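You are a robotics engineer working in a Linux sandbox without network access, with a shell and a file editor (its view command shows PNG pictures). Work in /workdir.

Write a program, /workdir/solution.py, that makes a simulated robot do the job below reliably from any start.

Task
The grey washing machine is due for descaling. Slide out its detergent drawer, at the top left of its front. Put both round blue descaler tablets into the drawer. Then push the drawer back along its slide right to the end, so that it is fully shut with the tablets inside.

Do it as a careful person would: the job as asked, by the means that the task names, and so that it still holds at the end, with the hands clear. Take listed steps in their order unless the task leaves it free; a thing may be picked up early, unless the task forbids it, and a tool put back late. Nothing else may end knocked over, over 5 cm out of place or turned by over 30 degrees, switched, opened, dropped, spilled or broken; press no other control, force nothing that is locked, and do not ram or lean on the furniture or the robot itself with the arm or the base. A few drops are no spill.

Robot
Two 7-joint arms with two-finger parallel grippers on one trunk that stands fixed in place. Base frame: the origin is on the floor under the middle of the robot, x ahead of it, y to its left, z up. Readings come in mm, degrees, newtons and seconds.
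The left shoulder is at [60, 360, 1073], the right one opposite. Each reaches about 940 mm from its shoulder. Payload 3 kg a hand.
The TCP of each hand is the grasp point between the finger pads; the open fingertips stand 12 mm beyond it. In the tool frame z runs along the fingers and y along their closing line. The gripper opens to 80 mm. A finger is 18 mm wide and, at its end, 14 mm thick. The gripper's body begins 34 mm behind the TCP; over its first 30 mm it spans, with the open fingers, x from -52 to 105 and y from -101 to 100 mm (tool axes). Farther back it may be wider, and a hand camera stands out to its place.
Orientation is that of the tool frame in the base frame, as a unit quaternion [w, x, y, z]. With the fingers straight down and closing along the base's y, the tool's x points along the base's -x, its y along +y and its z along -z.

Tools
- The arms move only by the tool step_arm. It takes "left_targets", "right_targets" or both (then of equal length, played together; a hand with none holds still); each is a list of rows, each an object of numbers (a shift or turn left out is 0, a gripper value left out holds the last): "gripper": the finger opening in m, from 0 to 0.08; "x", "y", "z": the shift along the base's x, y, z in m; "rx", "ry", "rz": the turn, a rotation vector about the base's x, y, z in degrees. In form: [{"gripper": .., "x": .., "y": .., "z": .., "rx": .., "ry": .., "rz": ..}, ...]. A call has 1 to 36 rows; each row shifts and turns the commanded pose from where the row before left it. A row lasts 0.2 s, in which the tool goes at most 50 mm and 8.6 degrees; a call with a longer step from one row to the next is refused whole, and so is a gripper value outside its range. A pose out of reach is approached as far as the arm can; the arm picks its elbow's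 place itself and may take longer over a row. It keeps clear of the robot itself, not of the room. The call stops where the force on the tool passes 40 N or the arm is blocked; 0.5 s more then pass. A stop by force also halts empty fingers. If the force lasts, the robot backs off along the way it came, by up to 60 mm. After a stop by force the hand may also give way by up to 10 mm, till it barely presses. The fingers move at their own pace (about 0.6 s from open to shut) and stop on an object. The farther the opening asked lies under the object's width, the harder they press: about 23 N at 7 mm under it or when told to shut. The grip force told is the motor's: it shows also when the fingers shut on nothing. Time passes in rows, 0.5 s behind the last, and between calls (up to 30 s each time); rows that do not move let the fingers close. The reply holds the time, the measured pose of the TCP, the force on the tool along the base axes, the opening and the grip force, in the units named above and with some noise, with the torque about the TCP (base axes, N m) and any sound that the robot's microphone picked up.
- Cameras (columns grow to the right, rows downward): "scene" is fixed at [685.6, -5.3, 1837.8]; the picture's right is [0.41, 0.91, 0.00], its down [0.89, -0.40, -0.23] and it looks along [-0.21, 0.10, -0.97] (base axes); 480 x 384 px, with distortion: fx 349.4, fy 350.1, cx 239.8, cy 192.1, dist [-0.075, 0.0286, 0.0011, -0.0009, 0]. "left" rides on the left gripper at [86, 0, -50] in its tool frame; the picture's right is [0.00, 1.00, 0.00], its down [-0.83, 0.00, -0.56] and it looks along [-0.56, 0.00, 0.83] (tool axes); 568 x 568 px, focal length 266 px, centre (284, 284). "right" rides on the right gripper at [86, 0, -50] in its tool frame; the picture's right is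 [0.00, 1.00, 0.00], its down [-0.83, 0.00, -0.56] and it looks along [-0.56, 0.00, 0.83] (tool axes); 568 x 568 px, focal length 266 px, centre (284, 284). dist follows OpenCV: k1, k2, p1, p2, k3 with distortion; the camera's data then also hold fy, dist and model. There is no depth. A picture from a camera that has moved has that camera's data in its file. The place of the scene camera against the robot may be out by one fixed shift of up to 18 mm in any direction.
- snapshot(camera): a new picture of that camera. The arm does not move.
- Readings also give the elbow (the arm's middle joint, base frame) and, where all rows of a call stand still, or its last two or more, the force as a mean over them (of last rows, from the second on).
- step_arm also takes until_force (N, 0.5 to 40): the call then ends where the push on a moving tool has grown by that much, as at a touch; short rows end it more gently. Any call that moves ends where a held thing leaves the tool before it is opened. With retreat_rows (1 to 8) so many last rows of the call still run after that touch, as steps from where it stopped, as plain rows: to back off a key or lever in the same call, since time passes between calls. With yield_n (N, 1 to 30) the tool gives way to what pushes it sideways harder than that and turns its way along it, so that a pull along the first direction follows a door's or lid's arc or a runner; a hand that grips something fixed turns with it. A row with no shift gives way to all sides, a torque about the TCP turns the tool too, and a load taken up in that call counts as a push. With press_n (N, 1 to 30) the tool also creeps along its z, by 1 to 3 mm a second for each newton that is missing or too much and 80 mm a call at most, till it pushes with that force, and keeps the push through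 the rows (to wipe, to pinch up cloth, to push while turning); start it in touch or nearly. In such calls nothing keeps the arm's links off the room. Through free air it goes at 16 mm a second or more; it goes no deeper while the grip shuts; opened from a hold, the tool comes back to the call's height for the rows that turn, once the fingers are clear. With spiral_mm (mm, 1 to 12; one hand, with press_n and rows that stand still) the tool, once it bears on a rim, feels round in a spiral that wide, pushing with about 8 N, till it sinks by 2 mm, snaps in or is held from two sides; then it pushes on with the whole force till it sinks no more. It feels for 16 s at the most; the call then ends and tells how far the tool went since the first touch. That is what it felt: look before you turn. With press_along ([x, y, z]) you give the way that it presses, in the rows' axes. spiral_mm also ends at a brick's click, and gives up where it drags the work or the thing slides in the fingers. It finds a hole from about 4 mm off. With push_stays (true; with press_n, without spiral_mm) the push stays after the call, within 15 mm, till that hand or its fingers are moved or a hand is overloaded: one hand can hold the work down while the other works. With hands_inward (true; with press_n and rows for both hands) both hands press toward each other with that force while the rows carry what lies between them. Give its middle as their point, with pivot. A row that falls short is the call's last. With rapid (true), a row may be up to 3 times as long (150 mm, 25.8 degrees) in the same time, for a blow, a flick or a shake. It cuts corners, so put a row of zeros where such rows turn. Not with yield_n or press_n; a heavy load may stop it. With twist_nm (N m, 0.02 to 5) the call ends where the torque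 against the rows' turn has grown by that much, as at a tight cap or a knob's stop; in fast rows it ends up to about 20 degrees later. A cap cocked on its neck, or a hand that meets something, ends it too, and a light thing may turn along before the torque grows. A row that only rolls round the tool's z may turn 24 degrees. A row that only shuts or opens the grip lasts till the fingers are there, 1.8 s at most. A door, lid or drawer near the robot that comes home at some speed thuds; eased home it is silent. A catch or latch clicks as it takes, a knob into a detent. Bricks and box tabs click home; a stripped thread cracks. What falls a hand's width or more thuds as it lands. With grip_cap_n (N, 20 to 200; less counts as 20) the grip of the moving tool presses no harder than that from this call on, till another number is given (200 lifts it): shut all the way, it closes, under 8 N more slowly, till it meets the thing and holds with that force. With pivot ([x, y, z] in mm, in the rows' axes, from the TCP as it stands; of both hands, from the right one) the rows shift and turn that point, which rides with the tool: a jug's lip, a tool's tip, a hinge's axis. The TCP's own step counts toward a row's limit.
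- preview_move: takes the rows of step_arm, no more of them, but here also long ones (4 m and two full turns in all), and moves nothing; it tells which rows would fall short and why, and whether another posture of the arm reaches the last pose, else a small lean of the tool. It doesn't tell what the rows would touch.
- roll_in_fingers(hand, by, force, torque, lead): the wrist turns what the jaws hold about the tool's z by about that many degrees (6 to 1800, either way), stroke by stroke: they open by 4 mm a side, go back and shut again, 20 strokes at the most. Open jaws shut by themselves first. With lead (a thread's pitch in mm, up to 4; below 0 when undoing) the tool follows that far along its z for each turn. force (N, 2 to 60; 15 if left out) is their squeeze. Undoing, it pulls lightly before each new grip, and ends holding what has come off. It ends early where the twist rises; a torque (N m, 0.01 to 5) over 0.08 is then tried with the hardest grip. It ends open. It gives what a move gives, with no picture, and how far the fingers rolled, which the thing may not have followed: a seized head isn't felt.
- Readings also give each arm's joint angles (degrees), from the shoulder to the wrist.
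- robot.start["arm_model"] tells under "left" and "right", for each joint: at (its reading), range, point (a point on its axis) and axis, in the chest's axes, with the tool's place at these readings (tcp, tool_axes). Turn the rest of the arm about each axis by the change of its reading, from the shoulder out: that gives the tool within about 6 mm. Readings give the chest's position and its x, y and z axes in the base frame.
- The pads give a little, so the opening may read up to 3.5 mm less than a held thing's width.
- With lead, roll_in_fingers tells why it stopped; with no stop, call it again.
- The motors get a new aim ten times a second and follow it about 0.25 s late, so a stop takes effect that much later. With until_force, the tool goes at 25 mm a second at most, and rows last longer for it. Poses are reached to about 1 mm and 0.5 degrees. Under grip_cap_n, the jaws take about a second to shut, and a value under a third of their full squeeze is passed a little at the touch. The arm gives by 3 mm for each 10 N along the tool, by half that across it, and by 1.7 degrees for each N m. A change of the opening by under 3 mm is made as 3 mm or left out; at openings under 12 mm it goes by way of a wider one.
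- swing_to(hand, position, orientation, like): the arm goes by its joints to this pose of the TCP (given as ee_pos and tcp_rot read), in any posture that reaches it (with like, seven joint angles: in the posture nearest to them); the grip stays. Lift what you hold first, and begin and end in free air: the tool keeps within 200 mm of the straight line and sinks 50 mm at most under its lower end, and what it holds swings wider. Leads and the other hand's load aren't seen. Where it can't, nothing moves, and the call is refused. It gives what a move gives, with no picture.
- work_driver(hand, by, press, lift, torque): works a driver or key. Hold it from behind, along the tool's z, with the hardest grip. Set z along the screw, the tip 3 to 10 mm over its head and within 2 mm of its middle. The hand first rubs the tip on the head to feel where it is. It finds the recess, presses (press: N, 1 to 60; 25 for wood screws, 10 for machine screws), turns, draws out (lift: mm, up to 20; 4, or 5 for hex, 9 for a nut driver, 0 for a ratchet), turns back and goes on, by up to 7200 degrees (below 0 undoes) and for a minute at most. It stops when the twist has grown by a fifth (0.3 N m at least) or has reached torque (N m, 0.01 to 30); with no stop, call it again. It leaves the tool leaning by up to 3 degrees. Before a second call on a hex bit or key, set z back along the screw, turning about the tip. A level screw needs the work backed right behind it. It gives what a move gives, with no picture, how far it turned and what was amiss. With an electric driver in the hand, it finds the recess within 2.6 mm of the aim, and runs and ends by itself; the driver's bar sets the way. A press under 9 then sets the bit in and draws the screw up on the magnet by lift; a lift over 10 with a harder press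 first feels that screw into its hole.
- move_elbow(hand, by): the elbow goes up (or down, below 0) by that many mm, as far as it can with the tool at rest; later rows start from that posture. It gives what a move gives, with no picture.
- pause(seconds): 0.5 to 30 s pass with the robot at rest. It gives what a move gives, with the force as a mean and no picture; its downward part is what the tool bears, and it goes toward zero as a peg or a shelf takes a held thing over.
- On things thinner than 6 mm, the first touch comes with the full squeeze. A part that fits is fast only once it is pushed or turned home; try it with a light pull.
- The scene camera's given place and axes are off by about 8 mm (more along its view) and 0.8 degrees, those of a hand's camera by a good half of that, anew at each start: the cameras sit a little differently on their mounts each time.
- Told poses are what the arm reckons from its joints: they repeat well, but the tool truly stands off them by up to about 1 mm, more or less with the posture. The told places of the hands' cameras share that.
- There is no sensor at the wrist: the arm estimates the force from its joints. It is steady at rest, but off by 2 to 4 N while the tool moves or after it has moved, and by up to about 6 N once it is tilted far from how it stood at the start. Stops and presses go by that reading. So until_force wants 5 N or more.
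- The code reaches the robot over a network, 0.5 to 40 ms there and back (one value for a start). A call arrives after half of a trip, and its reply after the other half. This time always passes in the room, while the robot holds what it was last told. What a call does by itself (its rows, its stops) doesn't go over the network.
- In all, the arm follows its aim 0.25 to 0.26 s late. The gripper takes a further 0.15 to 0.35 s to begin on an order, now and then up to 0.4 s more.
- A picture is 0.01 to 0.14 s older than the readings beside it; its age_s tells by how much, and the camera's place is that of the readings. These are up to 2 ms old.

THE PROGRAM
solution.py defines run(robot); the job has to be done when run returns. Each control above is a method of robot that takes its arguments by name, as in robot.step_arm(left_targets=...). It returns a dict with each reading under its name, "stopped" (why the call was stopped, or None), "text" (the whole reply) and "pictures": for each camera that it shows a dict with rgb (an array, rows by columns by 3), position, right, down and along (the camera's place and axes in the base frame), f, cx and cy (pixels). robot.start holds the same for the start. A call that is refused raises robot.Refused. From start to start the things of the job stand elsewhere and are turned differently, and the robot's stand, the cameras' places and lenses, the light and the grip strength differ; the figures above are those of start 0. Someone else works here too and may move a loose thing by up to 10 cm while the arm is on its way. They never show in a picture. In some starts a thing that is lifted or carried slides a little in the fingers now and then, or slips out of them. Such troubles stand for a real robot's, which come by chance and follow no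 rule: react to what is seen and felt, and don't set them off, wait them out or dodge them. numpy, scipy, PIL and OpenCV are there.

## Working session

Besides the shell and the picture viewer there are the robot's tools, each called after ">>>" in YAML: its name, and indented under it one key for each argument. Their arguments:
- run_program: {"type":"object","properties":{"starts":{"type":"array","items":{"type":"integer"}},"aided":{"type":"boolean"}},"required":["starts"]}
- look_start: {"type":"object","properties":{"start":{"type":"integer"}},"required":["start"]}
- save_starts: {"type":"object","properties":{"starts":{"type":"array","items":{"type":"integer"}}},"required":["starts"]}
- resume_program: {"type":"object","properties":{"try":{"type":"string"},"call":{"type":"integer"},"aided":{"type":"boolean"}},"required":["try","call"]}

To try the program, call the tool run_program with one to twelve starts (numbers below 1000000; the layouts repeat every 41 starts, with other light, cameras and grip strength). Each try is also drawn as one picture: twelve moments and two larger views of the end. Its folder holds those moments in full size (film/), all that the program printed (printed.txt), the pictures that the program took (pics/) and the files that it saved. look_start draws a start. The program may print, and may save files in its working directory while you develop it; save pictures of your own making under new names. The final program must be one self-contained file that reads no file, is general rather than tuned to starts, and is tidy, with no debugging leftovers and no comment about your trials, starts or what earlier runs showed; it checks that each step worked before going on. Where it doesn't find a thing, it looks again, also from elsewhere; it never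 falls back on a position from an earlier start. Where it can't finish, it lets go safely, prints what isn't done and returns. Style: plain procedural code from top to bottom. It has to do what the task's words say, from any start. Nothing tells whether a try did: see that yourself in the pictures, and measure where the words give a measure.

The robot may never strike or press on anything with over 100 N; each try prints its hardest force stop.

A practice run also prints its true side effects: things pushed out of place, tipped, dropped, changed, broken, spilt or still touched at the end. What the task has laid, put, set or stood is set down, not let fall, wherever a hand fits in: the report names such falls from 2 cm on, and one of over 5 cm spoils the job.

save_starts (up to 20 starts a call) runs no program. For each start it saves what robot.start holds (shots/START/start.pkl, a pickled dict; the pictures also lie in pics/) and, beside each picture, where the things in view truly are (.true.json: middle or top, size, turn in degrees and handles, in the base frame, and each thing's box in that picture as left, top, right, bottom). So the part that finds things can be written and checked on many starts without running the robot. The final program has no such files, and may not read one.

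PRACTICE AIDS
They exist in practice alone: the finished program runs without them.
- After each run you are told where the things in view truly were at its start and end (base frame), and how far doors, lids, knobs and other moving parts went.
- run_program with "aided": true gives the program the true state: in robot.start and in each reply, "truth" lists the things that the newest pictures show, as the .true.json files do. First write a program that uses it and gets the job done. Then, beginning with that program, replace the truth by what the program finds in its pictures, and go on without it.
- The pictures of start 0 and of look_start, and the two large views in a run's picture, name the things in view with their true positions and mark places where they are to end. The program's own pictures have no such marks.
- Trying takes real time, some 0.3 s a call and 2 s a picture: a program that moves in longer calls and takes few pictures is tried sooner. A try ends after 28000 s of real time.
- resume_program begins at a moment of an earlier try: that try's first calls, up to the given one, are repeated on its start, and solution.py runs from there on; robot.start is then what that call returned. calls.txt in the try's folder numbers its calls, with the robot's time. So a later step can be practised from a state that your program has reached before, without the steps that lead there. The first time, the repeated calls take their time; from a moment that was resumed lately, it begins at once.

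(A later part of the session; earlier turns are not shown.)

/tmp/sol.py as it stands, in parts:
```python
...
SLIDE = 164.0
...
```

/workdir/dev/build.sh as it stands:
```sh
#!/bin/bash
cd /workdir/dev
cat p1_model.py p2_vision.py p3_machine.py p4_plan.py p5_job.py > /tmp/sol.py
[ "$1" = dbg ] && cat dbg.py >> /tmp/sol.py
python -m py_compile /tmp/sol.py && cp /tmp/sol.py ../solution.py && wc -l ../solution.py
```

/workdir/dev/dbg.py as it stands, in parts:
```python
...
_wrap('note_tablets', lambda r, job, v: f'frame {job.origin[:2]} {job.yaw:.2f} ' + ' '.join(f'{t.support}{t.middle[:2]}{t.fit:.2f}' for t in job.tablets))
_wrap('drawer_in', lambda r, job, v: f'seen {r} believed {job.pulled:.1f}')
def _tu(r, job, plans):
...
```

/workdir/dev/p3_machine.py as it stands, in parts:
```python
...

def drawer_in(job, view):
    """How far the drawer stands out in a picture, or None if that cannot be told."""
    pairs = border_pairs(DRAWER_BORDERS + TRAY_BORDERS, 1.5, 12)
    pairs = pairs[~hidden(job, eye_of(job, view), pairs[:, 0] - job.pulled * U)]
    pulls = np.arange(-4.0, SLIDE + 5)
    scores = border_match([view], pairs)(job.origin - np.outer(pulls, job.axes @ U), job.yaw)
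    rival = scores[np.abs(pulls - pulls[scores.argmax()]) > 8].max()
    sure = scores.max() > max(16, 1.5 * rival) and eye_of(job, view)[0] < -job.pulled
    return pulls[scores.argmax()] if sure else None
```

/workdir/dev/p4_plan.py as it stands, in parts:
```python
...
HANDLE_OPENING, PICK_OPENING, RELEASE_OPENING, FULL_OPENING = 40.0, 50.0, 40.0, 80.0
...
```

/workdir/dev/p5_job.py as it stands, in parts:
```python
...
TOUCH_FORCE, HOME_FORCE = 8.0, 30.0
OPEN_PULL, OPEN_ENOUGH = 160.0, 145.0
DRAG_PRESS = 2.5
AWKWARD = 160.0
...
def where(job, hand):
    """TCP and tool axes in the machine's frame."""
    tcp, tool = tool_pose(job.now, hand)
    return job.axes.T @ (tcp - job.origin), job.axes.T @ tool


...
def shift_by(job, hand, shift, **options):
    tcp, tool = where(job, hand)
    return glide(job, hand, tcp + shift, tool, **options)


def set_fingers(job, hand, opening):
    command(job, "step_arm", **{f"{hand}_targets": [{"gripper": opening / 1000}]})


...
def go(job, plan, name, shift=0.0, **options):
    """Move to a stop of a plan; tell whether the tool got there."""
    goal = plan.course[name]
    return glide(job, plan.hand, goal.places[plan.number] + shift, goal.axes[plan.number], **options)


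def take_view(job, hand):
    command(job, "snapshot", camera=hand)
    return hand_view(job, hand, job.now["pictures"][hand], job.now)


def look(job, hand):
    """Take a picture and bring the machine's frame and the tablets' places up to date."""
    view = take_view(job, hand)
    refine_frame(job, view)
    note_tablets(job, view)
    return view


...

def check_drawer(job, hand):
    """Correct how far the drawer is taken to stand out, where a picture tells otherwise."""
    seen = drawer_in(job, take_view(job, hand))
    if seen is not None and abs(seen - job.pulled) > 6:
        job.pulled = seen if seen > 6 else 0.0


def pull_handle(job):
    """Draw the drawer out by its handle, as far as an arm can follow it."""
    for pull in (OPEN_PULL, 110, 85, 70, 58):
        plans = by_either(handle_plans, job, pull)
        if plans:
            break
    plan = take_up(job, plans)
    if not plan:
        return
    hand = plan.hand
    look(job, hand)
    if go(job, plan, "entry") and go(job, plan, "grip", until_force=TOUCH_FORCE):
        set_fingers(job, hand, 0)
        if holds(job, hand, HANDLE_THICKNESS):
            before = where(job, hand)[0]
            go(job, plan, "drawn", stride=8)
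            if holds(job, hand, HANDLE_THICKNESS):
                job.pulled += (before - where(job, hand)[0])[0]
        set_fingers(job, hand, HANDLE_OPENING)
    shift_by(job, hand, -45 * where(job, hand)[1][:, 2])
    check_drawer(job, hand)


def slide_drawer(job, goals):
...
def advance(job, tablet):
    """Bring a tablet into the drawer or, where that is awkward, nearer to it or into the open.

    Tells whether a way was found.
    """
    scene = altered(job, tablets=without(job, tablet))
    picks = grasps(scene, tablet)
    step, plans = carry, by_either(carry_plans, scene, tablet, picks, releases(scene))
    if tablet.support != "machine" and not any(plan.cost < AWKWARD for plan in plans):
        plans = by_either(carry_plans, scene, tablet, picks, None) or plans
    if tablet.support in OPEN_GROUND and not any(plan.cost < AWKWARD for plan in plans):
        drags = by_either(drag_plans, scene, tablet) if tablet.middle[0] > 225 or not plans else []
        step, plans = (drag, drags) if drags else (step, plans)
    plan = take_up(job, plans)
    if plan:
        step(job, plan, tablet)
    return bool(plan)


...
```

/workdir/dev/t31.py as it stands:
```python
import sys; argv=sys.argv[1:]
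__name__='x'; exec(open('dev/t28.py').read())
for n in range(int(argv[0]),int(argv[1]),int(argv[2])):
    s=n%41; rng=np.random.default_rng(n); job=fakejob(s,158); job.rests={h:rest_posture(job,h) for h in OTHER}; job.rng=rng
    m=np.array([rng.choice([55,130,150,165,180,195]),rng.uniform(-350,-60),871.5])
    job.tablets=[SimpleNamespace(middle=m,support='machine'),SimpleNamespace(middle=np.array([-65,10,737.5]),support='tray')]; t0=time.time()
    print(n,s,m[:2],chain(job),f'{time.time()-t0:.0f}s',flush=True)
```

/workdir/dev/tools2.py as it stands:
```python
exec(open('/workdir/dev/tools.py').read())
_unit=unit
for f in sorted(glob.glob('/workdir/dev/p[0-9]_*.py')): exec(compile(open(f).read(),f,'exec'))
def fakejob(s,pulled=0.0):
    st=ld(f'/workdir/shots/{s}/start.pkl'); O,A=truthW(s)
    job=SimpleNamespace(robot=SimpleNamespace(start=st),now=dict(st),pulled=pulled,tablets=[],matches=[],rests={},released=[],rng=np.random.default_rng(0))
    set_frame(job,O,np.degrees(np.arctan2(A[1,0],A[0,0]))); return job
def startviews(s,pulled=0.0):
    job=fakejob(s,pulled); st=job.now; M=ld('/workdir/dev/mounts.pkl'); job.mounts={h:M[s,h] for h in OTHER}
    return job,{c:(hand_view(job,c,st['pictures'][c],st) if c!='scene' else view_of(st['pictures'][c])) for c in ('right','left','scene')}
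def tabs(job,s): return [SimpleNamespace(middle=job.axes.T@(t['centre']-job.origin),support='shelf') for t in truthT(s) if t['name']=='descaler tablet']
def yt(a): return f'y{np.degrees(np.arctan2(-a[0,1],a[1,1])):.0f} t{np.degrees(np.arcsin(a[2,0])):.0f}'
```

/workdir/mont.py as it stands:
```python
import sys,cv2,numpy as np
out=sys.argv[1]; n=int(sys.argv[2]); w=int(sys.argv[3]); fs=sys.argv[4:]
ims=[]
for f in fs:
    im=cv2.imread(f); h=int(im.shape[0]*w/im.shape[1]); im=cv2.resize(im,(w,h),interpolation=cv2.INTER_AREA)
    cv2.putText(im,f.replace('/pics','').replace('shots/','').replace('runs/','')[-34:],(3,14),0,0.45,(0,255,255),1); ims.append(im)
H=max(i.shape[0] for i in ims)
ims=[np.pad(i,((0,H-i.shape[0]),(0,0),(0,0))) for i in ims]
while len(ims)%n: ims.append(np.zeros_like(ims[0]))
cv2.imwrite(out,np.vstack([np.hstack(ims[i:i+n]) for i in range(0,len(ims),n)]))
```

```bash
cd /workdir; ls runs/022_start100/pics | grep png | tail -3; sed -n '/^72 /,$p' runs/022_start100/trace.txt | cut -c1-140; python mont.py v/m100.png 2 568 $(ls runs/022_start100/pics/*.png | tail -2)
```

```text
088_right.png
100_right.png
111_right.png
72 step_ r entry [-184.1   16.2  850. ] F[ 0.6 -0.4 -0.1] g0.0/30 arm61 j31  
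73 step_ r before [-153.    11.4  818.6] F[0.4 0.7 0.4] g0.0/29 arm71 j29  
74 step_ r slid [  7.4  12.6 818.7] F[-0.6  0.1  1.1] g0.0/30 arm29 j28  
75 step_ r slid [ 18.5  12.6 819.1] F[-4.4 -2.8  0. ] g0.0/30 arm33 j28 stopped in row 22 (right hand): the force on the tool changed by as 
76 step_ r  [  4.   12.7 818.7] F[ 1.3 -0.1 -0.2] g0.0/29 arm71 j28  
77 step_ r  [-29.1  16.8 850.6] F[1.2 0.2 0.1] g0.0/30 arm68 j31  
  [drawer_in 0.0s] seen 29.0 believed 0.0
  [slide_plans 0.7s] left 8 cost 44 y150 t35 l-19 > y150 t35 l-19 [-30.5  -6.2 856.7]
  [slide_plans 0.7s] right 8 cost 35 y56 t-13 l-36 > y56 t-13 l-36 [-29.7   1.3 855.9]
  [route 0.1s] right 1 legs, goal 0 [-92. -54. 128. 101.   2.  46.  30.]
79 swing r  [-40.7   7.3 851.4] F[ 0.   0.6 -0.9] g0.0/29 arm77 j37 dq2  
80 swing r  [-58.3   1.5 855.7] F[0.3 0.7 0.1] g0.0/29 arm87 j37 dq2  
  [take_up 7.7s] from actual posture: 43 planned 43
81 step_ r entry [-58.5   1.6 855.7] F[0.3 0.8 0.1] g0.0/29 arm87 j37  
82 step_ r before [-31.1  -2.9 821.6] F[-0.8  0.9  1. ] g0.0/30 arm91 j36  
83 step_ r slid [  1.8  -1.9 819.7] F[0.2 0.4 0.1] g0.0/29 arm77 j36  
84 step_ r slid [ 15.8  -1.3 820.4] F[-8.7 -3.3  0.5] g0.0/30 arm67 j35 stopped in row 27 (right hand): the force on the tool changed by as 
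85 step_ r  [  4.9  -1.2 820.3] F[0.6 1.3 0.1] g0.0/30 arm79 j36  
86 step_ r  [-23.5   1.2 855.6] F[ 1.6 -0.4  0.6] g0.0/29 arm87 j38  
  [drawer_in 0.0s] seen -3.0 believed 0.0
  [route 0.3s] right 3 legs, goal 0 [-27. -54. -29. 137. -18.  84.  42.]
88 swing r  [  37.7  -37.7 1029.7] F[ 0.6  0.5 -0.6] g0.0/30 arm91 j43 dq0  
89 swing r  [  56.6 -123.2 1213.8] F[0.9 0.6 0.7] g0.0/30 arm54 j43 dq1  
90 swing r  [ 113.9 -309.2 1372.9] F[ 0.9  1.6 -0.2] g0.0/30 arm90 j57 dq22  
91 swing r  [ 155.  -526.4 1401.1] F[0.7 1.1 0.6] g0.0/29 arm66 j47 dq1  
92 swing r  [ 157.9 -676.5 1338.1] F[1.  1.3 0.2] g0.0/30 arm101 j43 dq0  
93 swing r  [ 142.8 -774.2 1223.7] F[ 0.7 -1.   0.9] g0.0/30 arm159 j37 dq0  
```

View /workdir/v/m100.png

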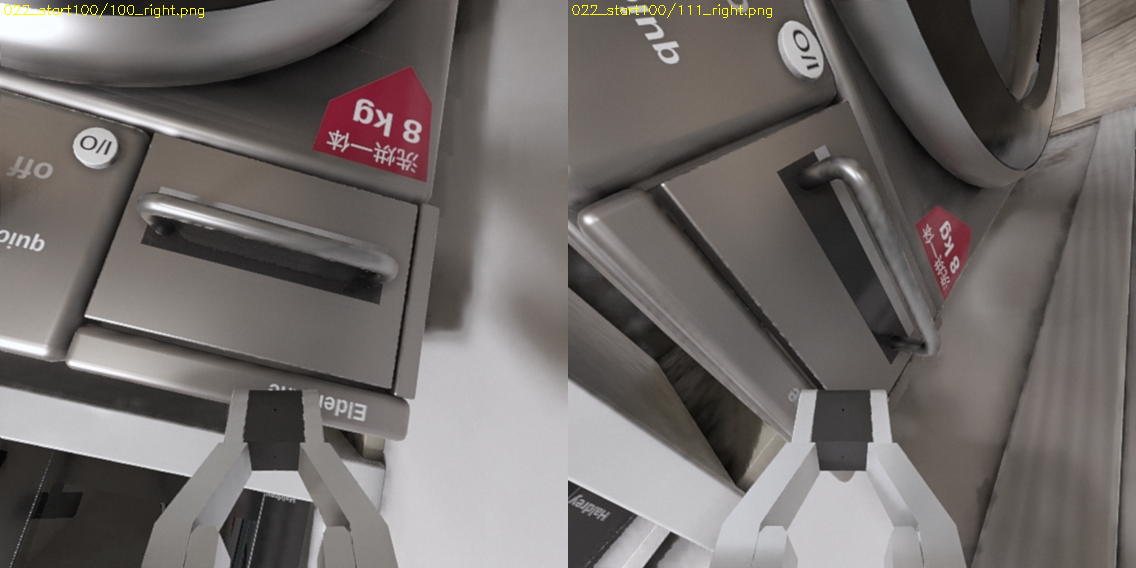

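```bash
cd /workdir; export OMP_NUM_THREADS=1 OPENBLAS_NUM_THREADS=1; sed -i "/start61/d" dev/t27.py; python dev/t27.py runs/022_* runs/016_* runs/014_* runs/013_* | awk '$3<10 || $5>0' | cut -c1-130
```

```text
022_start100/pics/023_right.png believed 161 pairs 48 best 155.0 28.1 rival 18.6 at belief 24.6 [-239.9  -76.4  791.1]
022_start100/pics/100_right.png believed 0 pairs 48 best 31.0 23.7 rival 9.3 at belief 7.1 [-115.     3.   821.3]
022_start100/pics/111_right.png believed 0 pairs 48 best -4.0 31.4 rival 9.3 at belief 28.7 [-81.9 -69.  867.4]
022_start101/pics/020_left.png believed 160 pairs 48 best 161.0 21.8 rival 17.3 at belief 21.8 [-257.4  -84.3  797.2]
022_start101/pics/139_right.png believed 0 pairs 48 best -1.0 18.9 rival 7.3 at belief 18.9 [-52.5 -99.5 859.9]
022_start103/pics/018_left.png believed 158 pairs 48 best 158.0 23.3 rival 17.5 at belief 23.3 [-247.2  -89.8  794.6]
022_start103/pics/171_left.png believed 0 pairs 48 best 0.0 19.1 rival 11.6 at belief 19.1 [-23.2  16.8 938. ]
022_start104/pics/020_left.png believed 159 pairs 48 best 160.0 27.6 rival 17.6 at belief 27.6 [-260.9  -92.4  794.5]
022_start104/pics/130_right.png believed 0 pairs 48 best -4.0 30.7 rival 21.7 at belief 29.3 [-106.4  -33.1  867.7]
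022_start105/pics/020_left.png believed 157 pairs 48 best 159.0 24.2 rival 17.3 at belief 24.2 [-258.5  -90.3  798.2]
022_start105/pics/093_left.png believed 0 pairs 48 best 84.0 11.4 rival 10.8 at belief 8.1 [  2.  -11.1 949. ]
022_start106/pics/020_left.png believed 158 pairs 48 best 156.0 19.4 rival 18.1 at belief 19.4 [-259.9  -93.5  791.5]
022_start106/pics/110_left.png believed 0 pairs 48 best 3.0 13.7 rival 7.5 at belief 13.7 [-13.9 -40.3 948.5]
022_start107/pics/020_right.png believed 159 pairs 48 best 143.0 8.2 rival 8.2 at belief 6.0 [-245.8 -126.2  785.9]
022_start107/pics/115_right.png believed 0 pairs 48 best -4.0 26.3 rival 13.3 at belief 25.9 [-85.8 -82.3 859. ]
022_start109/pics/019_left.png believed 160 pairs 60 best 160.0 26.0 rival 11.6 at belief 26.0 [-261.2  -90.2  800.7]
016_start43/pics/019_right.png believed 109 pairs 48 best 109.0 22.2 rival 11.6 at belief 22.2 [-143.3 -121.   788.5]
016_start43/pics/035_right.png believed 158 pairs 60 best 158.0 10.7 rival 8.2 at belief 10.7 [-168.7  -80.8  908.3]
016_start43/pics/131_right.png believed 0 pairs 48 best 47.0 12.7 rival 8.1 at belief 4.7 [   7.5 -120.   909.7]
016_start43/pics/140_right.png believed 0 pairs 48 best 33.0 10.2 rival 4.3 at belief 4.0 [ 28.5 -91.1 929.2]
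016_start48/pics/022_right.png believed 158 pairs 60 best 159.0 19.4 rival 18.5 at belief 19.4 [-266.2 -117.4  799.2]
016_start48/pics/168_right.png believed 0 pairs 48 best -1.0 26.1 rival 7.9 at belief 26.1 [-52.6 -40.  940.2]
016_start55/pics/020_left.png believed 161 pairs 48 best 161.0 25.8 rival 20.3 at belief 25.8 [-263.5  -88.1  792.9]
016_start55/pics/172_left.png believed 0 pairs 48 best -1.0 33.0 rival 10.8 at belief 33.0 [-67.4  42.6 920.1]
016_start61/pics/021_left.png believed 160 pairs 48 best 160.0 27.4 rival 18.3 at belief 27.4 [-255.9  -89.5  793.4]
016_start61/pics/208_left.png believed 0 pairs 48 best 0.0 26.7 rival 8.5 at belief 26.7 [-75.4  13.8 914.5]
016_start74/pics/019_left.png believed 158 pairs 48 best 155.0 22.8 rival 18.6 at belief 22.8 [-255.2  -75.9  797.8]
016_start74/pics/156_left.png believed 0 pairs 48 best -1.0 31.5 rival 18.0 at belief 31.5 [-111.9    1.4  867. ]
016_start82/pics/019_right.png believed 110 pairs 48 best 110.0 22.0 rival 13.2 at belief 22.0 [-143.2 -115.5  791.4]
016_start82/pics/035_right.png believed 158 pairs 60 best 157.0 18.8 rival 7.5 at belief 18.8 [-154.3  -43.1  930.9]
016_start82/pics/154_right.png believed 0 pairs 48 best 35.0 12.0 rival 3.6 at belief -1.3 [  28.2 -101.8  916.3]
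016_start82/pics/163_right.png believed 0 pairs 48 best 2.0 17.1 rival 6.8 at belief 17.1 [-29.4 -46.2 936.2]
014_start41/pics/019_right.png believed 108 pairs 60 best 111.0 19.7 rival 19.5 at belief 19.7 [-235.    10.4  817. ]
014_start41/pics/035_right.png believed 158 pairs 60 best 159.0 16.8 rival 10.4 at belief 16.8 [-168.   -79.9  932.3]
014_start49/pics/019_left.png believed 158 pairs 48 best 157.0 27.9 rival 19.4 at belief 27.9 [-251.4  -79.6  791.6]
014_start49/pics/141_left.png believed 0 pairs 48 best -3.0 34.4 rival 8.5 at belief 34.4 [-82.  -47.2 900. ]
014_start73/pics/020_right.png believed 83 pairs 60 best 46.0 20.6 rival 16.4 at belief 16.4 [-205.5  -14.6  817.8]
014_start73/pics/036_right.png believed 158 pairs 36 best 116.0 9.8 rival 6.2 at belief 5.9 [  1.8 -83.7 915.2]
014_start73/pics/117_right.png believed 49 pairs 36 best -1.0 10.4 rival 9.5 at belief 0.9 [  4.2 -98.4 926.5]
014_start73/pics/128_right.png believed 0 pairs 48 best 0.0 28.4 rival 13.3 at belief 28.4 [-76.   25.9 910.8]
013_start11/pics/019_left.png believed 158 pairs 48 best 73.0 24.4 rival 23.9 at belief 15.2 [-254.6  -75.5  798.6]
013_start11/pics/160_left.png believed 0 pairs 48 best 0.0 26.0 rival 12.6 at belief 26.0 [-85.3 -66.  857.8]
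013_start26/pics/023_right.png believed 157 pairs 48 best 86.0 21.2 rival 15.9 at belief 15.9 [-249.  -120.   799.8]
013_start26/pics/108_right.png believed 1 pairs 48 best -3.0 28.6 rival 9.0 at belief 26.5 [-78.  -68.5 875.6]
013_start26/pics/118_right.png believed 0 pairs 48 best -1.0 26.9 rival 11.9 at belief 26.9 [-43.1 -86.8 912.1]
```

```bash
cd /workdir; export OMP_NUM_THREADS=1 OPENBLAS_NUM_THREADS=1; python - <<'EOF'
def sub(f,a,b):
    s=open(f).read(); assert s.count(a)==1,(f,a,s.count(a)); open(f,'w').write(s.replace(a,b))
m='dev/p3_machine.py'
sub(m,'''def drawer_in(job, view):
    """How far the drawer stands out in a picture, or None if that cannot be told."""
''','''def drawer_in(job, view, doubt):
    """How far the drawer stands out in a picture, within doubt of where it is taken to be.

    None if that cannot be told.
    """
''')
sub(m,'''    pulls = np.arange(-4.0, SLIDE + 5)
''','''    pulls = np.arange(max(job.pulled - doubt, -4), min(job.pulled + doubt, SLIDE + 5))
''')
j='dev/p5_job.py'
sub(j,'''def check_drawer(job, hand):
    """Correct how far the drawer is taken to stand out, where a picture tells otherwise."""
    seen = drawer_in(job, take_view(job, hand))
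''','''def check_drawer(job, hand, doubt):
    """Correct how far the drawer is taken to stand out, where a picture tells otherwise."""
    seen = drawer_in(job, take_view(job, hand), doubt)
''')
sub(j,'''    hand = plan.hand
    look(job, hand)
    if go(job, plan, "entry") and go(job, plan, "grip"''','''    hand, doubt = plan.hand, SLIDE
    look(job, hand)
    if go(job, plan, "entry") and go(job, plan, "grip"''')
sub(j,'''                job.pulled += (before - where(job, hand)[0])[0]
        set_fingers(job, hand, HANDLE_OPENING)
    shift_by(job, hand, -45 * where(job, hand)[1][:, 2])
    check_drawer(job, hand)
''','''                job.pulled += (before - where(job, hand)[0])[0]
                doubt = FELT_DOUBT
        set_fingers(job, hand, HANDLE_OPENING)
    shift_by(job, hand, -45 * where(job, hand)[1][:, 2])
    check_drawer(job, hand, doubt)
''')
sub(j,'''    check_drawer(job, hand)
    return firm''','''    check_drawer(job, hand, FELT_DOUBT)
    return firm''')
sub(j,'''OPEN_PULL, OPEN_ENOUGH = 160.0, 145.0
''','''OPEN_PULL, OPEN_ENOUGH, FELT_DOUBT = 160.0, 145.0, 25.0
''')
sub(j,'''    if tablet.support != "machine" and not any(plan.cost < AWKWARD for plan in plans):
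''','''    at_hand = tablet.support == "machine" and 75 < tablet.middle[0] < 120
    if not at_hand and not any(plan.cost < AWKWARD for plan in plans):
''')
sub('dev/dbg.py','lambda r, job, v: f\'seen','lambda r, job, v, d: f\'seen')
EOF
dev/build.sh dbg; (timeout 500 python dev/t31.py 1 41 5 2>&1 | cut -c1-100 &  timeout 500 python dev/t28.py 11 41 3 2>&1 | cut -c1-150 >/tmp/a.txt; wait); cat /tmp/a.txt
```

```text
1344 ../solution.py
1 1 [150. -74.]  relayr90 dropr137/z767 OK 55s
6 6 [ 150. -250.]  relayr93 dropr127/z764 OK 52s
11 11 [  55. -205.]  relayl58 dropl180/z776 OK 34s
16 16 [ 165. -225.]  dragl78 dropl141/z764 OK 25s
21 21 [ 130. -174.]  relayl87 dropl193/z783 OK 28s
26 26 [ 195. -282.]  none[ 195. -282.] none[ 195. -282.] none[ 195. -282.] none[ 195. -282.] none[ 1
31 31 [ 165. -330.]  dragl94 dropl145/z766 OK 18s
36 36 [ 150. -235.]  relayr97 dropl143/z769 OK 40s
11 11 [ 171. -376.] -> [ 228. -366.] [ 221. -535.]  relayl79 dropl179/z778 relayr116 dropl145/z771 OK 77s
14 14 [ 240. -380.] -> [ 185. -314.] [ 255. -488.]  dropl156/z766 relayr77 dropl134/z766 OK 61s
17 17 [ 256. -492.] -> [ 297. -426.] [ 221. -427.]  dropr128/z767 dragr43 relayr79 dropl143/z765 OK 79s
20 20 [ 181. -533.] -> [ 230. -509.] [ 206. -385.]  relayr78 dropl211/z775 relayr68 dropl257/z776 OK 34s
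23 23 [ 197. -381.] -> [ 234. -429.] [ 202. -493.]  dropl122/z765 dropl138/z766 OK 13s
26 26 [ 228. -531.] -> [ 234. -478.] [ 264. -351.]  dropr111/z764 dragr90 dropr137/z766 OK 23s
29 29 [ 269. -438.] -> [ 264. -381.] [ 192. -406.]  dropr102/z765 dragr32 dropr130/z767 OK 20s
32 32 [ 183. -523.] -> [ 213. -480.] [ 185. -414.]  dropl133/z765 dropl148/z764 OK 18s
35 35 [ 194. -410.] -> [ 246. -428.] [ 179. -525.]  relayr83 dropl221/z773 relayr102 dropl241/z778 OK 37s
38 38 [ 255. -438.] -> [ 190. -511.] [ 244. -511.]  dropl127/z765 relayl151 dropl130/z766 OK 44s
```

```bash
cd /workdir; wc -l solution.py; grep -c FELT_DOUBT solution.py; ls runs | tail -3
```

```text
1344 solution.py
3
022_start106
022_start107
022_start109
```

>>> run_program:
  starts: [109,123,125,131,143,158]

```text
start 109: the program ran to its end; ended at 313 s after 152 calls; force stops 1, the hardest at 43 N; side effects: none; picture: runs/023_start109/film.png
truly, at the start (base frame, mm): detergent drawer middle [978.0, 196.0, 763.0], slid to 0.0 (shut 0.0, open 164.0); descaler tablet middle [763.0, -221.0, 966.0], turned -171.0 degrees; descaler tablet middle [718.0, -278.0, 966.0], turned -155.0 degrees; microwave time dial middle [865.0, -98.0, 1108.0], turned to 0.0 degrees (shut 0.0, open 300.0); microwave start button middle [858.0, -117.0, 1048.0], slid to -0.0 (shut 0.0, open 3.0); microwave stop button middle [884.0, -91.0, 1048.0], slid to -0.0 (shut 0.0, open 3.0); air freshener pot middle [781.0, -329.0, 990.0], turned -135.0 degrees; microwave door release button middle [868.0, -101.0, 1005.0], slid to -0.0 (shut 0.0, open 10.0); bag clip middle [943.0, -87.0, 1225.0], turned -133.0 degrees; bag clip jaw middle [942.0, -88.0, 1232.0], turned to -0.0 degrees (shut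 0.0, open 120.0); pothos plant middle [869.0, -390.0, 1116.0], turned -135.0 degrees; laundry soap bottle middle [688.0, -394.0, 916.0], turned -125.0 degrees; dish rag middle [629.0, -308.0, 843.0], its own corners [[629.0, -262.0, 837.0], [522.0, -308.0, 838.0], [630.0, -408.0, 837.0], [721.0, -322.0, 838.0]], 75% lying open; white storage tub middle [1062.0, -118.0, 1289.0], turned -137.0 degrees; microwave door middle [1034.0, 44.0, 1098.0], turned to 0.0 degrees (shut 0.0, open 88.0)
truly, at the end (base frame, mm): detergent drawer middle [978.0, 196.0, 763.0], slid to -0.0 (shut 0.0, open 164.0); laundry soap bottle middle [688.0, -394.0, 916.0], turned -125.0 degrees; kitchen tap spout middle [524.0, -817.0, 1072.0], turned to 0.0 degrees (shut 0.0, open -45.0); dish rag middle [629.0, -308.0, 843.0], its own corners [[629.0, -262.0, 837.0], [522.0, -308.0, 838.0], [630.0, -408.0, 837.0], [721.0, -322.0, 838.0]], 75% lying open; air freshener pot middle [781.0, -329.0, 990.0], turned -135.0 degrees
truly, parts that move: detergent drawer slides from 0 (shut) to 164 (open) mm: 0 at the start, 0 to 159.5 on the way, -0 at the end; microwave time dial turns from 0 (shut) to 300 (open) degrees: 0 at the start, 0 to 0 on the way, 0 at the end; microwave start button slides from 0 (shut) to 3 (open) mm: -0 at the start, -0 to -0 on the way, -0 at the end; microwave stop button slides from 0 (shut) to 3 (open) mm: -0 at the start, -0 to -0 on the way, -0 at the end; microwave door release button slides from 0 (shut) to 10 (open) mm: -0 at the start, -0 to -0 on the way, -0 at the end; bag clip jaw turns from 0 (shut) to 120 (open) degrees: -0 at the start, -0 to -0 on the way, -0 at the end; microwave door turns from 0 (shut) to 88 (open) degrees: 0 at the start, 0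 to 0 on the way, 0 at the end; kitchen tap spout turns from 0 (shut) to -45 (open) degrees: 0 at the start, 0 to 0 on the way, 0 at the end
Both tablets are in the drawer and it is shut.
145 step_ l slid [ 19.7 -12.3 816.8] F[ 0.2 -6.6 -5.2] g5.1/5 arm6 j26 stop  the force on the tool passed its limit at 43 
['  [note_tablets 0.1s] frame [911.5 261.5] -44.57 tray[-64.2  18.1]0.93 tray[-80.8 -23.7]0.80']

start 123: the program ran to its end; ended at 263 s after 116 calls; force stops 0; side effects: none; picture: runs/023_start123/film.png
truly, at the start (base frame, mm): detergent drawer middle [604.0, 380.0, 763.0], slid to 0.0 (shut 0.0, open 164.0); descaler tablet middle [766.0, -32.0, 966.0], turned 114.0 degrees; descaler tablet middle [731.0, -131.0, 966.0], turned 136.0 degrees; microwave time dial middle [731.0, 92.0, 1108.0], turned to 0.0 degrees (shut 0.0, open 300.0); microwave start button middle [739.0, 74.0, 1048.0], slid to -0.0 (shut 0.0, open 3.0); bag clip jaw middle [778.0, 154.0, 1232.0], turned to -0.0 degrees (shut 0.0, open 120.0); bag clip middle [778.0, 155.0, 1225.0], turned -88.0 degrees; microwave stop button middle [739.0, 110.0, 1048.0], slid to -0.0 (shut 0.0, open 3.0); microwave door release button middle [735.0, 92.0, 1005.0], slid to -0.0 (shut 0.0, open 10.0); air freshener pot middle [835.0, -130.0, 990.0], turned -90.0 degrees; white storage tub middle [884.0, 218.0, 1289.0], turned -92.0 degrees; microwave door middle [751.0, 312.0, 1098.0], turned to 0.0 degrees (shut 0.0, open 88.0); pothos plant middle [940.0, -112.0, 1116.0], turned -90.0 degrees; pink strainer tub middle [886.0, 255.0, 1302.0], turned -92.0 degrees
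truly, at the end (base frame, mm): detergent drawer middle [604.0, 380.0, 763.0], slid to 0.0 (shut 0.0, open 164.0); descaler tablet middle [601.0, 357.0, 738.0], turned 125.0 degrees; descaler tablet middle [593.0, 389.0, 738.0], turned -158.0 degrees
truly, parts that move: detergent drawer slides from 0 (shut) to 164 (open) mm: 0 at the start, 0 to 156.7 on the way, 0 at the end; microwave time dial turns from 0 (shut) to 300 (open) degrees: 0 at the start, 0 to 0 on the way, 0 at the end; microwave start button slides from 0 (shut) to 3 (open) mm: -0 at the start, -0 to -0 on the way, -0 at the end; bag clip jaw turns from 0 (shut) to 120 (open) degrees: -0 at the start, -0 to -0 on the way, -0 at the end; microwave stop button slides from 0 (shut) to 3 (open) mm: -0 at the start, -0 to -0 on the way, -0 at the end; microwave door release button slides from 0 (shut) to 10 (open) mm: -0 at the start, -0 to -0 on the way, -0 at the end; microwave door turns from 0 (shut) to 88 (open) degrees: 0 at the start, 0 to 0 on the way, 0 at the end; washing machine programme dial turns from 0 (shut) to 250 (open) degrees: 0 at the start, 0 to 0 on the way, 0 at the end
Both tablets are in the drawer and it is shut.
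109 step_ r slid [ 15.  -19.8 824.9] F[-8.1 -2.1  1.5] g0.0/30 arm59 j30 st  the force on the tool changed by as much as  heard: thud
['  [note_tablets 0.2s] frame [514.3 378.6] -0.11 tray[-70.5 -21.7]0.96 tray[-77.7  11.3]0.93']

start 125: the program ran to its end; ended at 360 s after 160 calls; force stops 0; side effects: none; picture: runs/023_start125/film.png
truly, at the start (base frame, mm): detergent drawer middle [604.0, 380.0, 763.0], slid to 0.0 (shut 0.0, open 164.0); descaler tablet middle [789.0, -47.0, 966.0], turned -115.0 degrees; descaler tablet middle [692.0, -98.0, 966.0], turned -6.0 degrees; microwave time dial middle [731.0, 92.0, 1108.0], turned to 0.0 degrees (shut 0.0, open 300.0); microwave start button middle [739.0, 74.0, 1048.0], slid to -0.0 (shut 0.0, open 3.0); microwave stop button middle [739.0, 110.0, 1048.0], slid to -0.0 (shut 0.0, open 3.0); bag clip middle [778.0, 155.0, 1225.0], turned -88.0 degrees; microwave door release button middle [735.0, 92.0, 1005.0], slid to -0.0 (shut 0.0, open 10.0); bag clip jaw middle [778.0, 154.0, 1232.0], turned to -0.0 degrees (shut 0.0, open 120.0); microwave door middle [751.0, 312.0, 1098.0], turned to 0.0 degrees (shut 0.0, open 88.0); tub lid middle [820.0, 432.0, 1226.0], turned -87.0 degrees; air freshener pot middle [835.0, -130.0, 990.0], turned -90.0 degrees; white storage tub middle [884.0, 218.0, 1289.0], turned -92.0 degrees; plastic chopping board middle [845.0, 520.0, 1108.0], turned -90.0 degrees; pothos plant middle [940.0, -112.0, 1116.0], turned -90.0 degrees; dish rag middle [712.0, -223.0, 843.0], its own corners [[680.0, -190.0, 837.0], [637.0, -299.0, 838.0], [784.0, -293.0, 837.0], [788.0, -168.0, 838.0]], 75% lying open
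truly, at the end (base frame, mm): detergent drawer middle [604.0, 380.0, 763.0], slid to 0.0 (shut 0.0, open 164.0); descaler tablet middle [596.0, 379.0, 738.0], turned -141.0 degrees; descaler tablet middle [607.0, 347.0, 738.0], turned -17.0 degrees
truly, parts that move: detergent drawer slides from 0 (shut) to 164 (open) mm: 0 at the start, 0 to 157.3 on the way, 0 at the end; microwave time dial turns from 0 (shut) to 300 (open) degrees: 0 at the start, 0 to 0 on the way, 0 at the end; microwave start button slides from 0 (shut) to 3 (open) mm: -0 at the start, -0 to -0 on the way, -0 at the end; microwave stop button slides from 0 (shut) to 3 (open) mm: -0 at the start, -0 to -0 on the way, -0 at the end; microwave door release button slides from 0 (shut) to 10 (open) mm: -0 at the start, -0 to -0 on the way, -0 at the end; bag clip jaw turns from 0 (shut) to 120 (open) degrees: -0 at the start, -0 to -0 on the way, -0 at the end; microwave door turns from 0 (shut) to 88 (open) degrees: 0 at the start, 0 to 0 on the way, 0 at the end; washing machine programme dial turns from 0 (shut) to 250 (open) degrees: 0 at the start, 0 to 0 on the way, 0 at the end
Both tablets are in the drawer and it is shut.
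REFUSED swing_to it found no way there; nothing moved  
REFUSED swing_to it found no way there; nothing moved  
REFUSED swing_to it found no way there; nothing moved  
REFUSED swing_to it found no way there; nothing moved  
148 step_ r slid [ 18.8 -29.3 821.1] F[-5.1 -1.2 -0.6] g0.0/17 arm59 j11 st  the force on the tool changed by as much as  
['  [note_tablets 0.1s] frame [512.  378.6] 0.18 tray[-63.6 -30.3]0.94 tray[-74.2   1.7]0.91']

start 131: the program ran to its end; ended at 260 s after 121 calls; force stops 0; side effects: none; picture: runs/023_start131/film.png
truly, at the start (base frame, mm): detergent drawer middle [908.0, 125.0, 763.0], slid to 0.0 (shut 0.0, open 164.0); descaler tablet middle [774.0, -242.0, 966.0], turned 18.0 degrees; descaler tablet middle [737.0, -294.0, 966.0], turned 46.0 degrees; microwave time dial middle [794.0, -169.0, 1108.0], turned to 0.0 degrees (shut 0.0, open 300.0); microwave start button middle [787.0, -188.0, 1048.0], slid to -0.0 (shut 0.0, open 3.0); bag clip jaw middle [871.0, -158.0, 1232.0], turned to -0.0 degrees (shut 0.0, open 120.0); bag clip middle [872.0, -158.0, 1225.0], turned -133.0 degrees; microwave stop button middle [813.0, -162.0, 1048.0], slid to -0.0 (shut 0.0, open 3.0); microwave door release button middle [797.0, -172.0, 1005.0], slid to -0.0 (shut 0.0, open 10.0); air freshener pot middle [711.0, -399.0, 990.0], turned -135.0 degrees; pothos plant middle [798.0, -461.0, 1116.0], turned -135.0 degrees; white storage tub middle [992.0, -188.0, 1289.0], turned -137.0 degrees; laundry soap bottle middle [617.0, -464.0, 916.0], turned -125.0 degrees; dish rag middle [558.0, -379.0, 843.0], its own corners [[559.0, -333.0, 837.0], [451.0, -378.0, 838.0], [560.0, -479.0, 837.0], [650.0, -393.0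, 838.0]], 75% lying open; pink strainer tub middle [1019.0, -163.0, 1302.0], turned -137.0 degrees; microwave door middle [964.0, -27.0, 1098.0], turned to 0.0 degrees (shut 0.0, open 88.0)
truly, at the end (base frame, mm): detergent drawer middle [908.0, 125.0, 763.0], slid to -0.0 (shut 0.0, open 164.0); washroom door middle [596.0, 686.0, 998.0], turned to 0.0 degrees (shut 0.0, open 88.0)
truly, parts that move: detergent drawer slides from 0 (shut) to 164 (open) mm: 0 at the start, 0 to 157.5 on the way, -0 at the end; microwave time dial turns from 0 (shut) to 300 (open) degrees: 0 at the start, 0 to 0 on the way, 0 at the end; microwave start button slides from 0 (shut) to 3 (open) mm: -0 at the start, -0 to -0 on the way, -0 at the end; bag clip jaw turns from 0 (shut) to 120 (open) degrees: -0 at the start, -0 to -0 on the way, -0 at the end; microwave stop button slides from 0 (shut) to 3 (open) mm: -0 at the start, -0 to -0 on the way, -0 at the end; microwave door release button slides from 0 (shut) to 10 (open) mm: -0 at the start, -0 to -0 on the way, -0 at the end; microwave door turns from 0 (shut) to 88 (open) degrees: 0 at the start, 0 to 0 on the way, 0 at the end; washing machine programme dial turns from 0 (shut) to 250 (open) degrees: 0 at the start, 0 to 0 on the way, 0 at the end
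Both tablets are in the drawer and it is shut.
114 step_ l slid [ 18.6 -14.1 824.5] F[-3.9  1.4  1.6] g0.0/34 arm17 j30 st  the force on the tool changed by as much as  heard: thud
['  [note_tablets 0.1s] frame [843.4 189.2] -44.90 tray[-67.8 -12.5]0.88 tray[-86.    9.9]0.84']

start 143: the program ran to its end; ended at 299 s after 140 calls; force stops 0; side effects: none; picture: runs/023_start143/film.png
truly, at the start (base frame, mm): detergent drawer middle [978.0, 125.0, 763.0], slid to 0.0 (shut 0.0, open 164.0); descaler tablet middle [788.0, -228.0, 966.0], turned 45.0 degrees; descaler tablet middle [665.0, -315.0, 966.0], turned 43.0 degrees; microwave time dial middle [865.0, -169.0, 1108.0], turned to 0.0 degrees (shut 0.0, open 300.0); microwave start button middle [858.0, -188.0, 1048.0], slid to -0.0 (shut 0.0, open 3.0); air freshener pot middle [781.0, -399.0, 990.0], turned -135.0 degrees; microwave stop button middle [884.0, -162.0, 1048.0], slid to -0.0 (shut 0.0, open 3.0); microwave door release button middle [868.0, -172.0, 1005.0], slid to -0.0 (shut 0.0, open 10.0); bag clip jaw middle [942.0, -158.0, 1232.0], turned to -0.0 degrees (shut 0.0, open 120.0); bag clip middle [943.0, -158.0, 1225.0], turned -133.0 degrees; laundry soap bottle middle [688.0, -464.0, 916.0], turned -125.0 degrees; pothos plant middle [869.0, -461.0, 1116.0], turned -135.0 degrees; dish rag middle [629.0, -379.0, 843.0], its own corners [[629.0, -333.0, 837.0], [522.0, -378.0, 838.0], [630.0, -479.0, 837.0], [721.0, -393.0, 838.0]], 75% lying open
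truly, at the end (base frame, mm): detergent drawer middle [978.0, 125.0, 763.0], slid to 0.0 (shut 0.0, open 164.0); dish rag middle [629.0, -379.0, 843.0], its own corners [[629.0, -333.0, 837.0], [522.0, -378.0, 838.0], [630.0, -479.0, 837.0], [721.0, -393.0, 838.0]], 75% lying open; laundry soap bottle middle [688.0, -464.0, 916.0], turned -125.0 degrees
truly, parts that move: detergent drawer slides from 0 (shut) to 164 (open) mm: 0 at the start, 0 to 158.6 on the way, 0 at the end; microwave time dial turns from 0 (shut) to 300 (open) degrees: 0 at the start, 0 to 0 on the way, 0 at the end; microwave start button slides from 0 (shut) to 3 (open) mm: -0 at the start, -0 to -0 on the way, -0 at the end; microwave stop button slides from 0 (shut) to 3 (open) mm: -0 at the start, -0 to -0 on the way, -0 at the end; microwave door release button slides from 0 (shut) to 10 (open) mm: -0 at the start, -0 to -0 on the way, -0 at the end; bag clip jaw turns from 0 (shut) to 120 (open) degrees: -0 at the start, -0 to -0 on the way, -0 at the end; washing machine programme dial turns from 0 (shut) to 250 (open) degrees: 0 at the start, 0 to 0 on the way, 0 at the end; microwave door turns from 0 (shut) to 88 (open) degrees: 0 at the start, 0 to 0 on the way, 0 at the end
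Both tablets are in the drawer and it is shut.
133 step_ l slid [ 15.9  -1.  822.7] F[-7.4 -2.5 -0.3] g0.0/31 arm48 j12 st  the force on the tool changed by as much as  heard: thud
['  [note_tablets 0.1s] frame [915.5 189.2] -45.01 tray[-47.2 -19.8]0.92 tray[-73.4   7.9]0.84']

start 158: the program ran to its end; ended at 253 s after 113 calls; force stops 0; side effects: descaler was dropped, not set down; descaler tablet was let fall 11 cm into its place; picture: runs/023_start158/film.png
truly, at the start (base frame, mm): detergent drawer middle [978.0, 125.0, 763.0], slid to 0.0 (shut 0.0, open 164.0); descaler tablet middle [761.0, -237.0, 966.0], turned -56.0 degrees; descaler tablet middle [669.0, -308.0, 966.0], turned -50.0 degrees; microwave time dial middle [865.0, -169.0, 1108.0], turned to 0.0 degrees (shut 0.0, open 300.0); microwave start button middle [858.0, -188.0, 1048.0], slid to -0.0 (shut 0.0, open 3.0); bag clip jaw middle [942.0, -158.0, 1232.0], turned to -0.0 degrees (shut 0.0, open 120.0); bag clip middle [943.0, -158.0, 1225.0], turned -133.0 degrees; microwave stop button middle [884.0, -162.0, 1048.0], slid to -0.0 (shut 0.0, open 3.0); microwave door release button middle [868.0, -172.0, 1005.0], slid to -0.0 (shut 0.0, open 10.0); air freshener pot middle [781.0, -399.0, 990.0], turned -135.0 degrees; pothos plant middle [869.0, -461.0, 1116.0], turned -135.0 degrees; white storage tub middle [1062.0, -188.0, 1289.0], turned -137.0 degrees; laundry soap bottle middle [688.0, -464.0, 916.0], turned -125.0 degrees; dish rag middle [629.0, -379.0, 843.0], its own corners [[629.0, -333.0, 837.0], [522.0, -378.0, 838.0], [630.0, -479.0, 837.0], [721.0, -393.0, 838.0]], 75% lying open; microwave door middle [1034.0, -27.0, 1098.0], turned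 to 0.0 degrees (shut 0.0, open 88.0); pink strainer tub middle [1090.0, -163.0, 1302.0], turned -137.0 degrees
truly, at the end (base frame, mm): detergent drawer middle [865.0, 238.0, 763.0], slid to 160.2 (shut 0.0, open 164.0); descaler tablet middle [865.0, -130.0, 871.0], turned -101.0 degrees; inside of the detergent drawer top [906.0, 197.0, 731.0], turned -135.0 degrees; descaler tablet middle [876.0, 232.0, 738.0], turned -151.0 degrees; dish rag middle [629.0, -379.0, 843.0], its own corners [[629.0, -333.0, 837.0], [522.0, -378.0, 838.0], [630.0, -479.0, 837.0], [721.0, -393.0, 838.0]], 75% lying open; laundry soap bottle middle [688.0, -464.0, 916.0], turned -125.0 degrees
truly, parts that move: detergent drawer slides from 0 (shut) to 164 (open) mm: 0 at the start, 0 to 160.2 on the way, 160.2 at the end; microwave time dial turns from 0 (shut) to 300 (open) degrees: 0 at the start, 0 to 0 on the way, 0 at the end; microwave start button slides from 0 (shut) to 3 (open) mm: -0 at the start, -0 to -0 on the way, -0 at the end; bag clip jaw turns from 0 (shut) to 120 (open) degrees: -0 at the start, -0 to -0 on the way, -0 at the end; microwave stop button slides from 0 (shut) to 3 (open) mm: -0 at the start, -0 to -0 on the way, -0 at the end; microwave door release button slides from 0 (shut) to 10 (open) mm: -0 at the start, -0 to -0 on the way, -0 at the end; microwave door turns from 0 (shut) to 88 (open) degrees: 0 at the start, 0 to 0 on the way, 0 at the end; washing machine programme dial turns from 0 (shut) to 250 (open) degrees: 0 at the start, 0 to 0 on the way, 0 at the end
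Stopped: a tablet could not be found or reached. Not done: put both tablets in, shut the drawer.
60 step_ l low [-73.   19.4 868.2] F[-1.3 -0.4  0.9] g0.0/27 arm89 j22 stop  the held thing left the tool; the commanded  heard: thud
89 step_ r low [  99.3 -298.3  886.3] F[ 0.  -0.7 -0.3] g29.8/35 arm79 j53   the force on the tool changed by as much as  
['  [note_tablets 0.1s] frame [915.8 188.7] -45.19 machine[ 183.9 -261.3]0.95 tray[-59.8   1.8]0.93']
```

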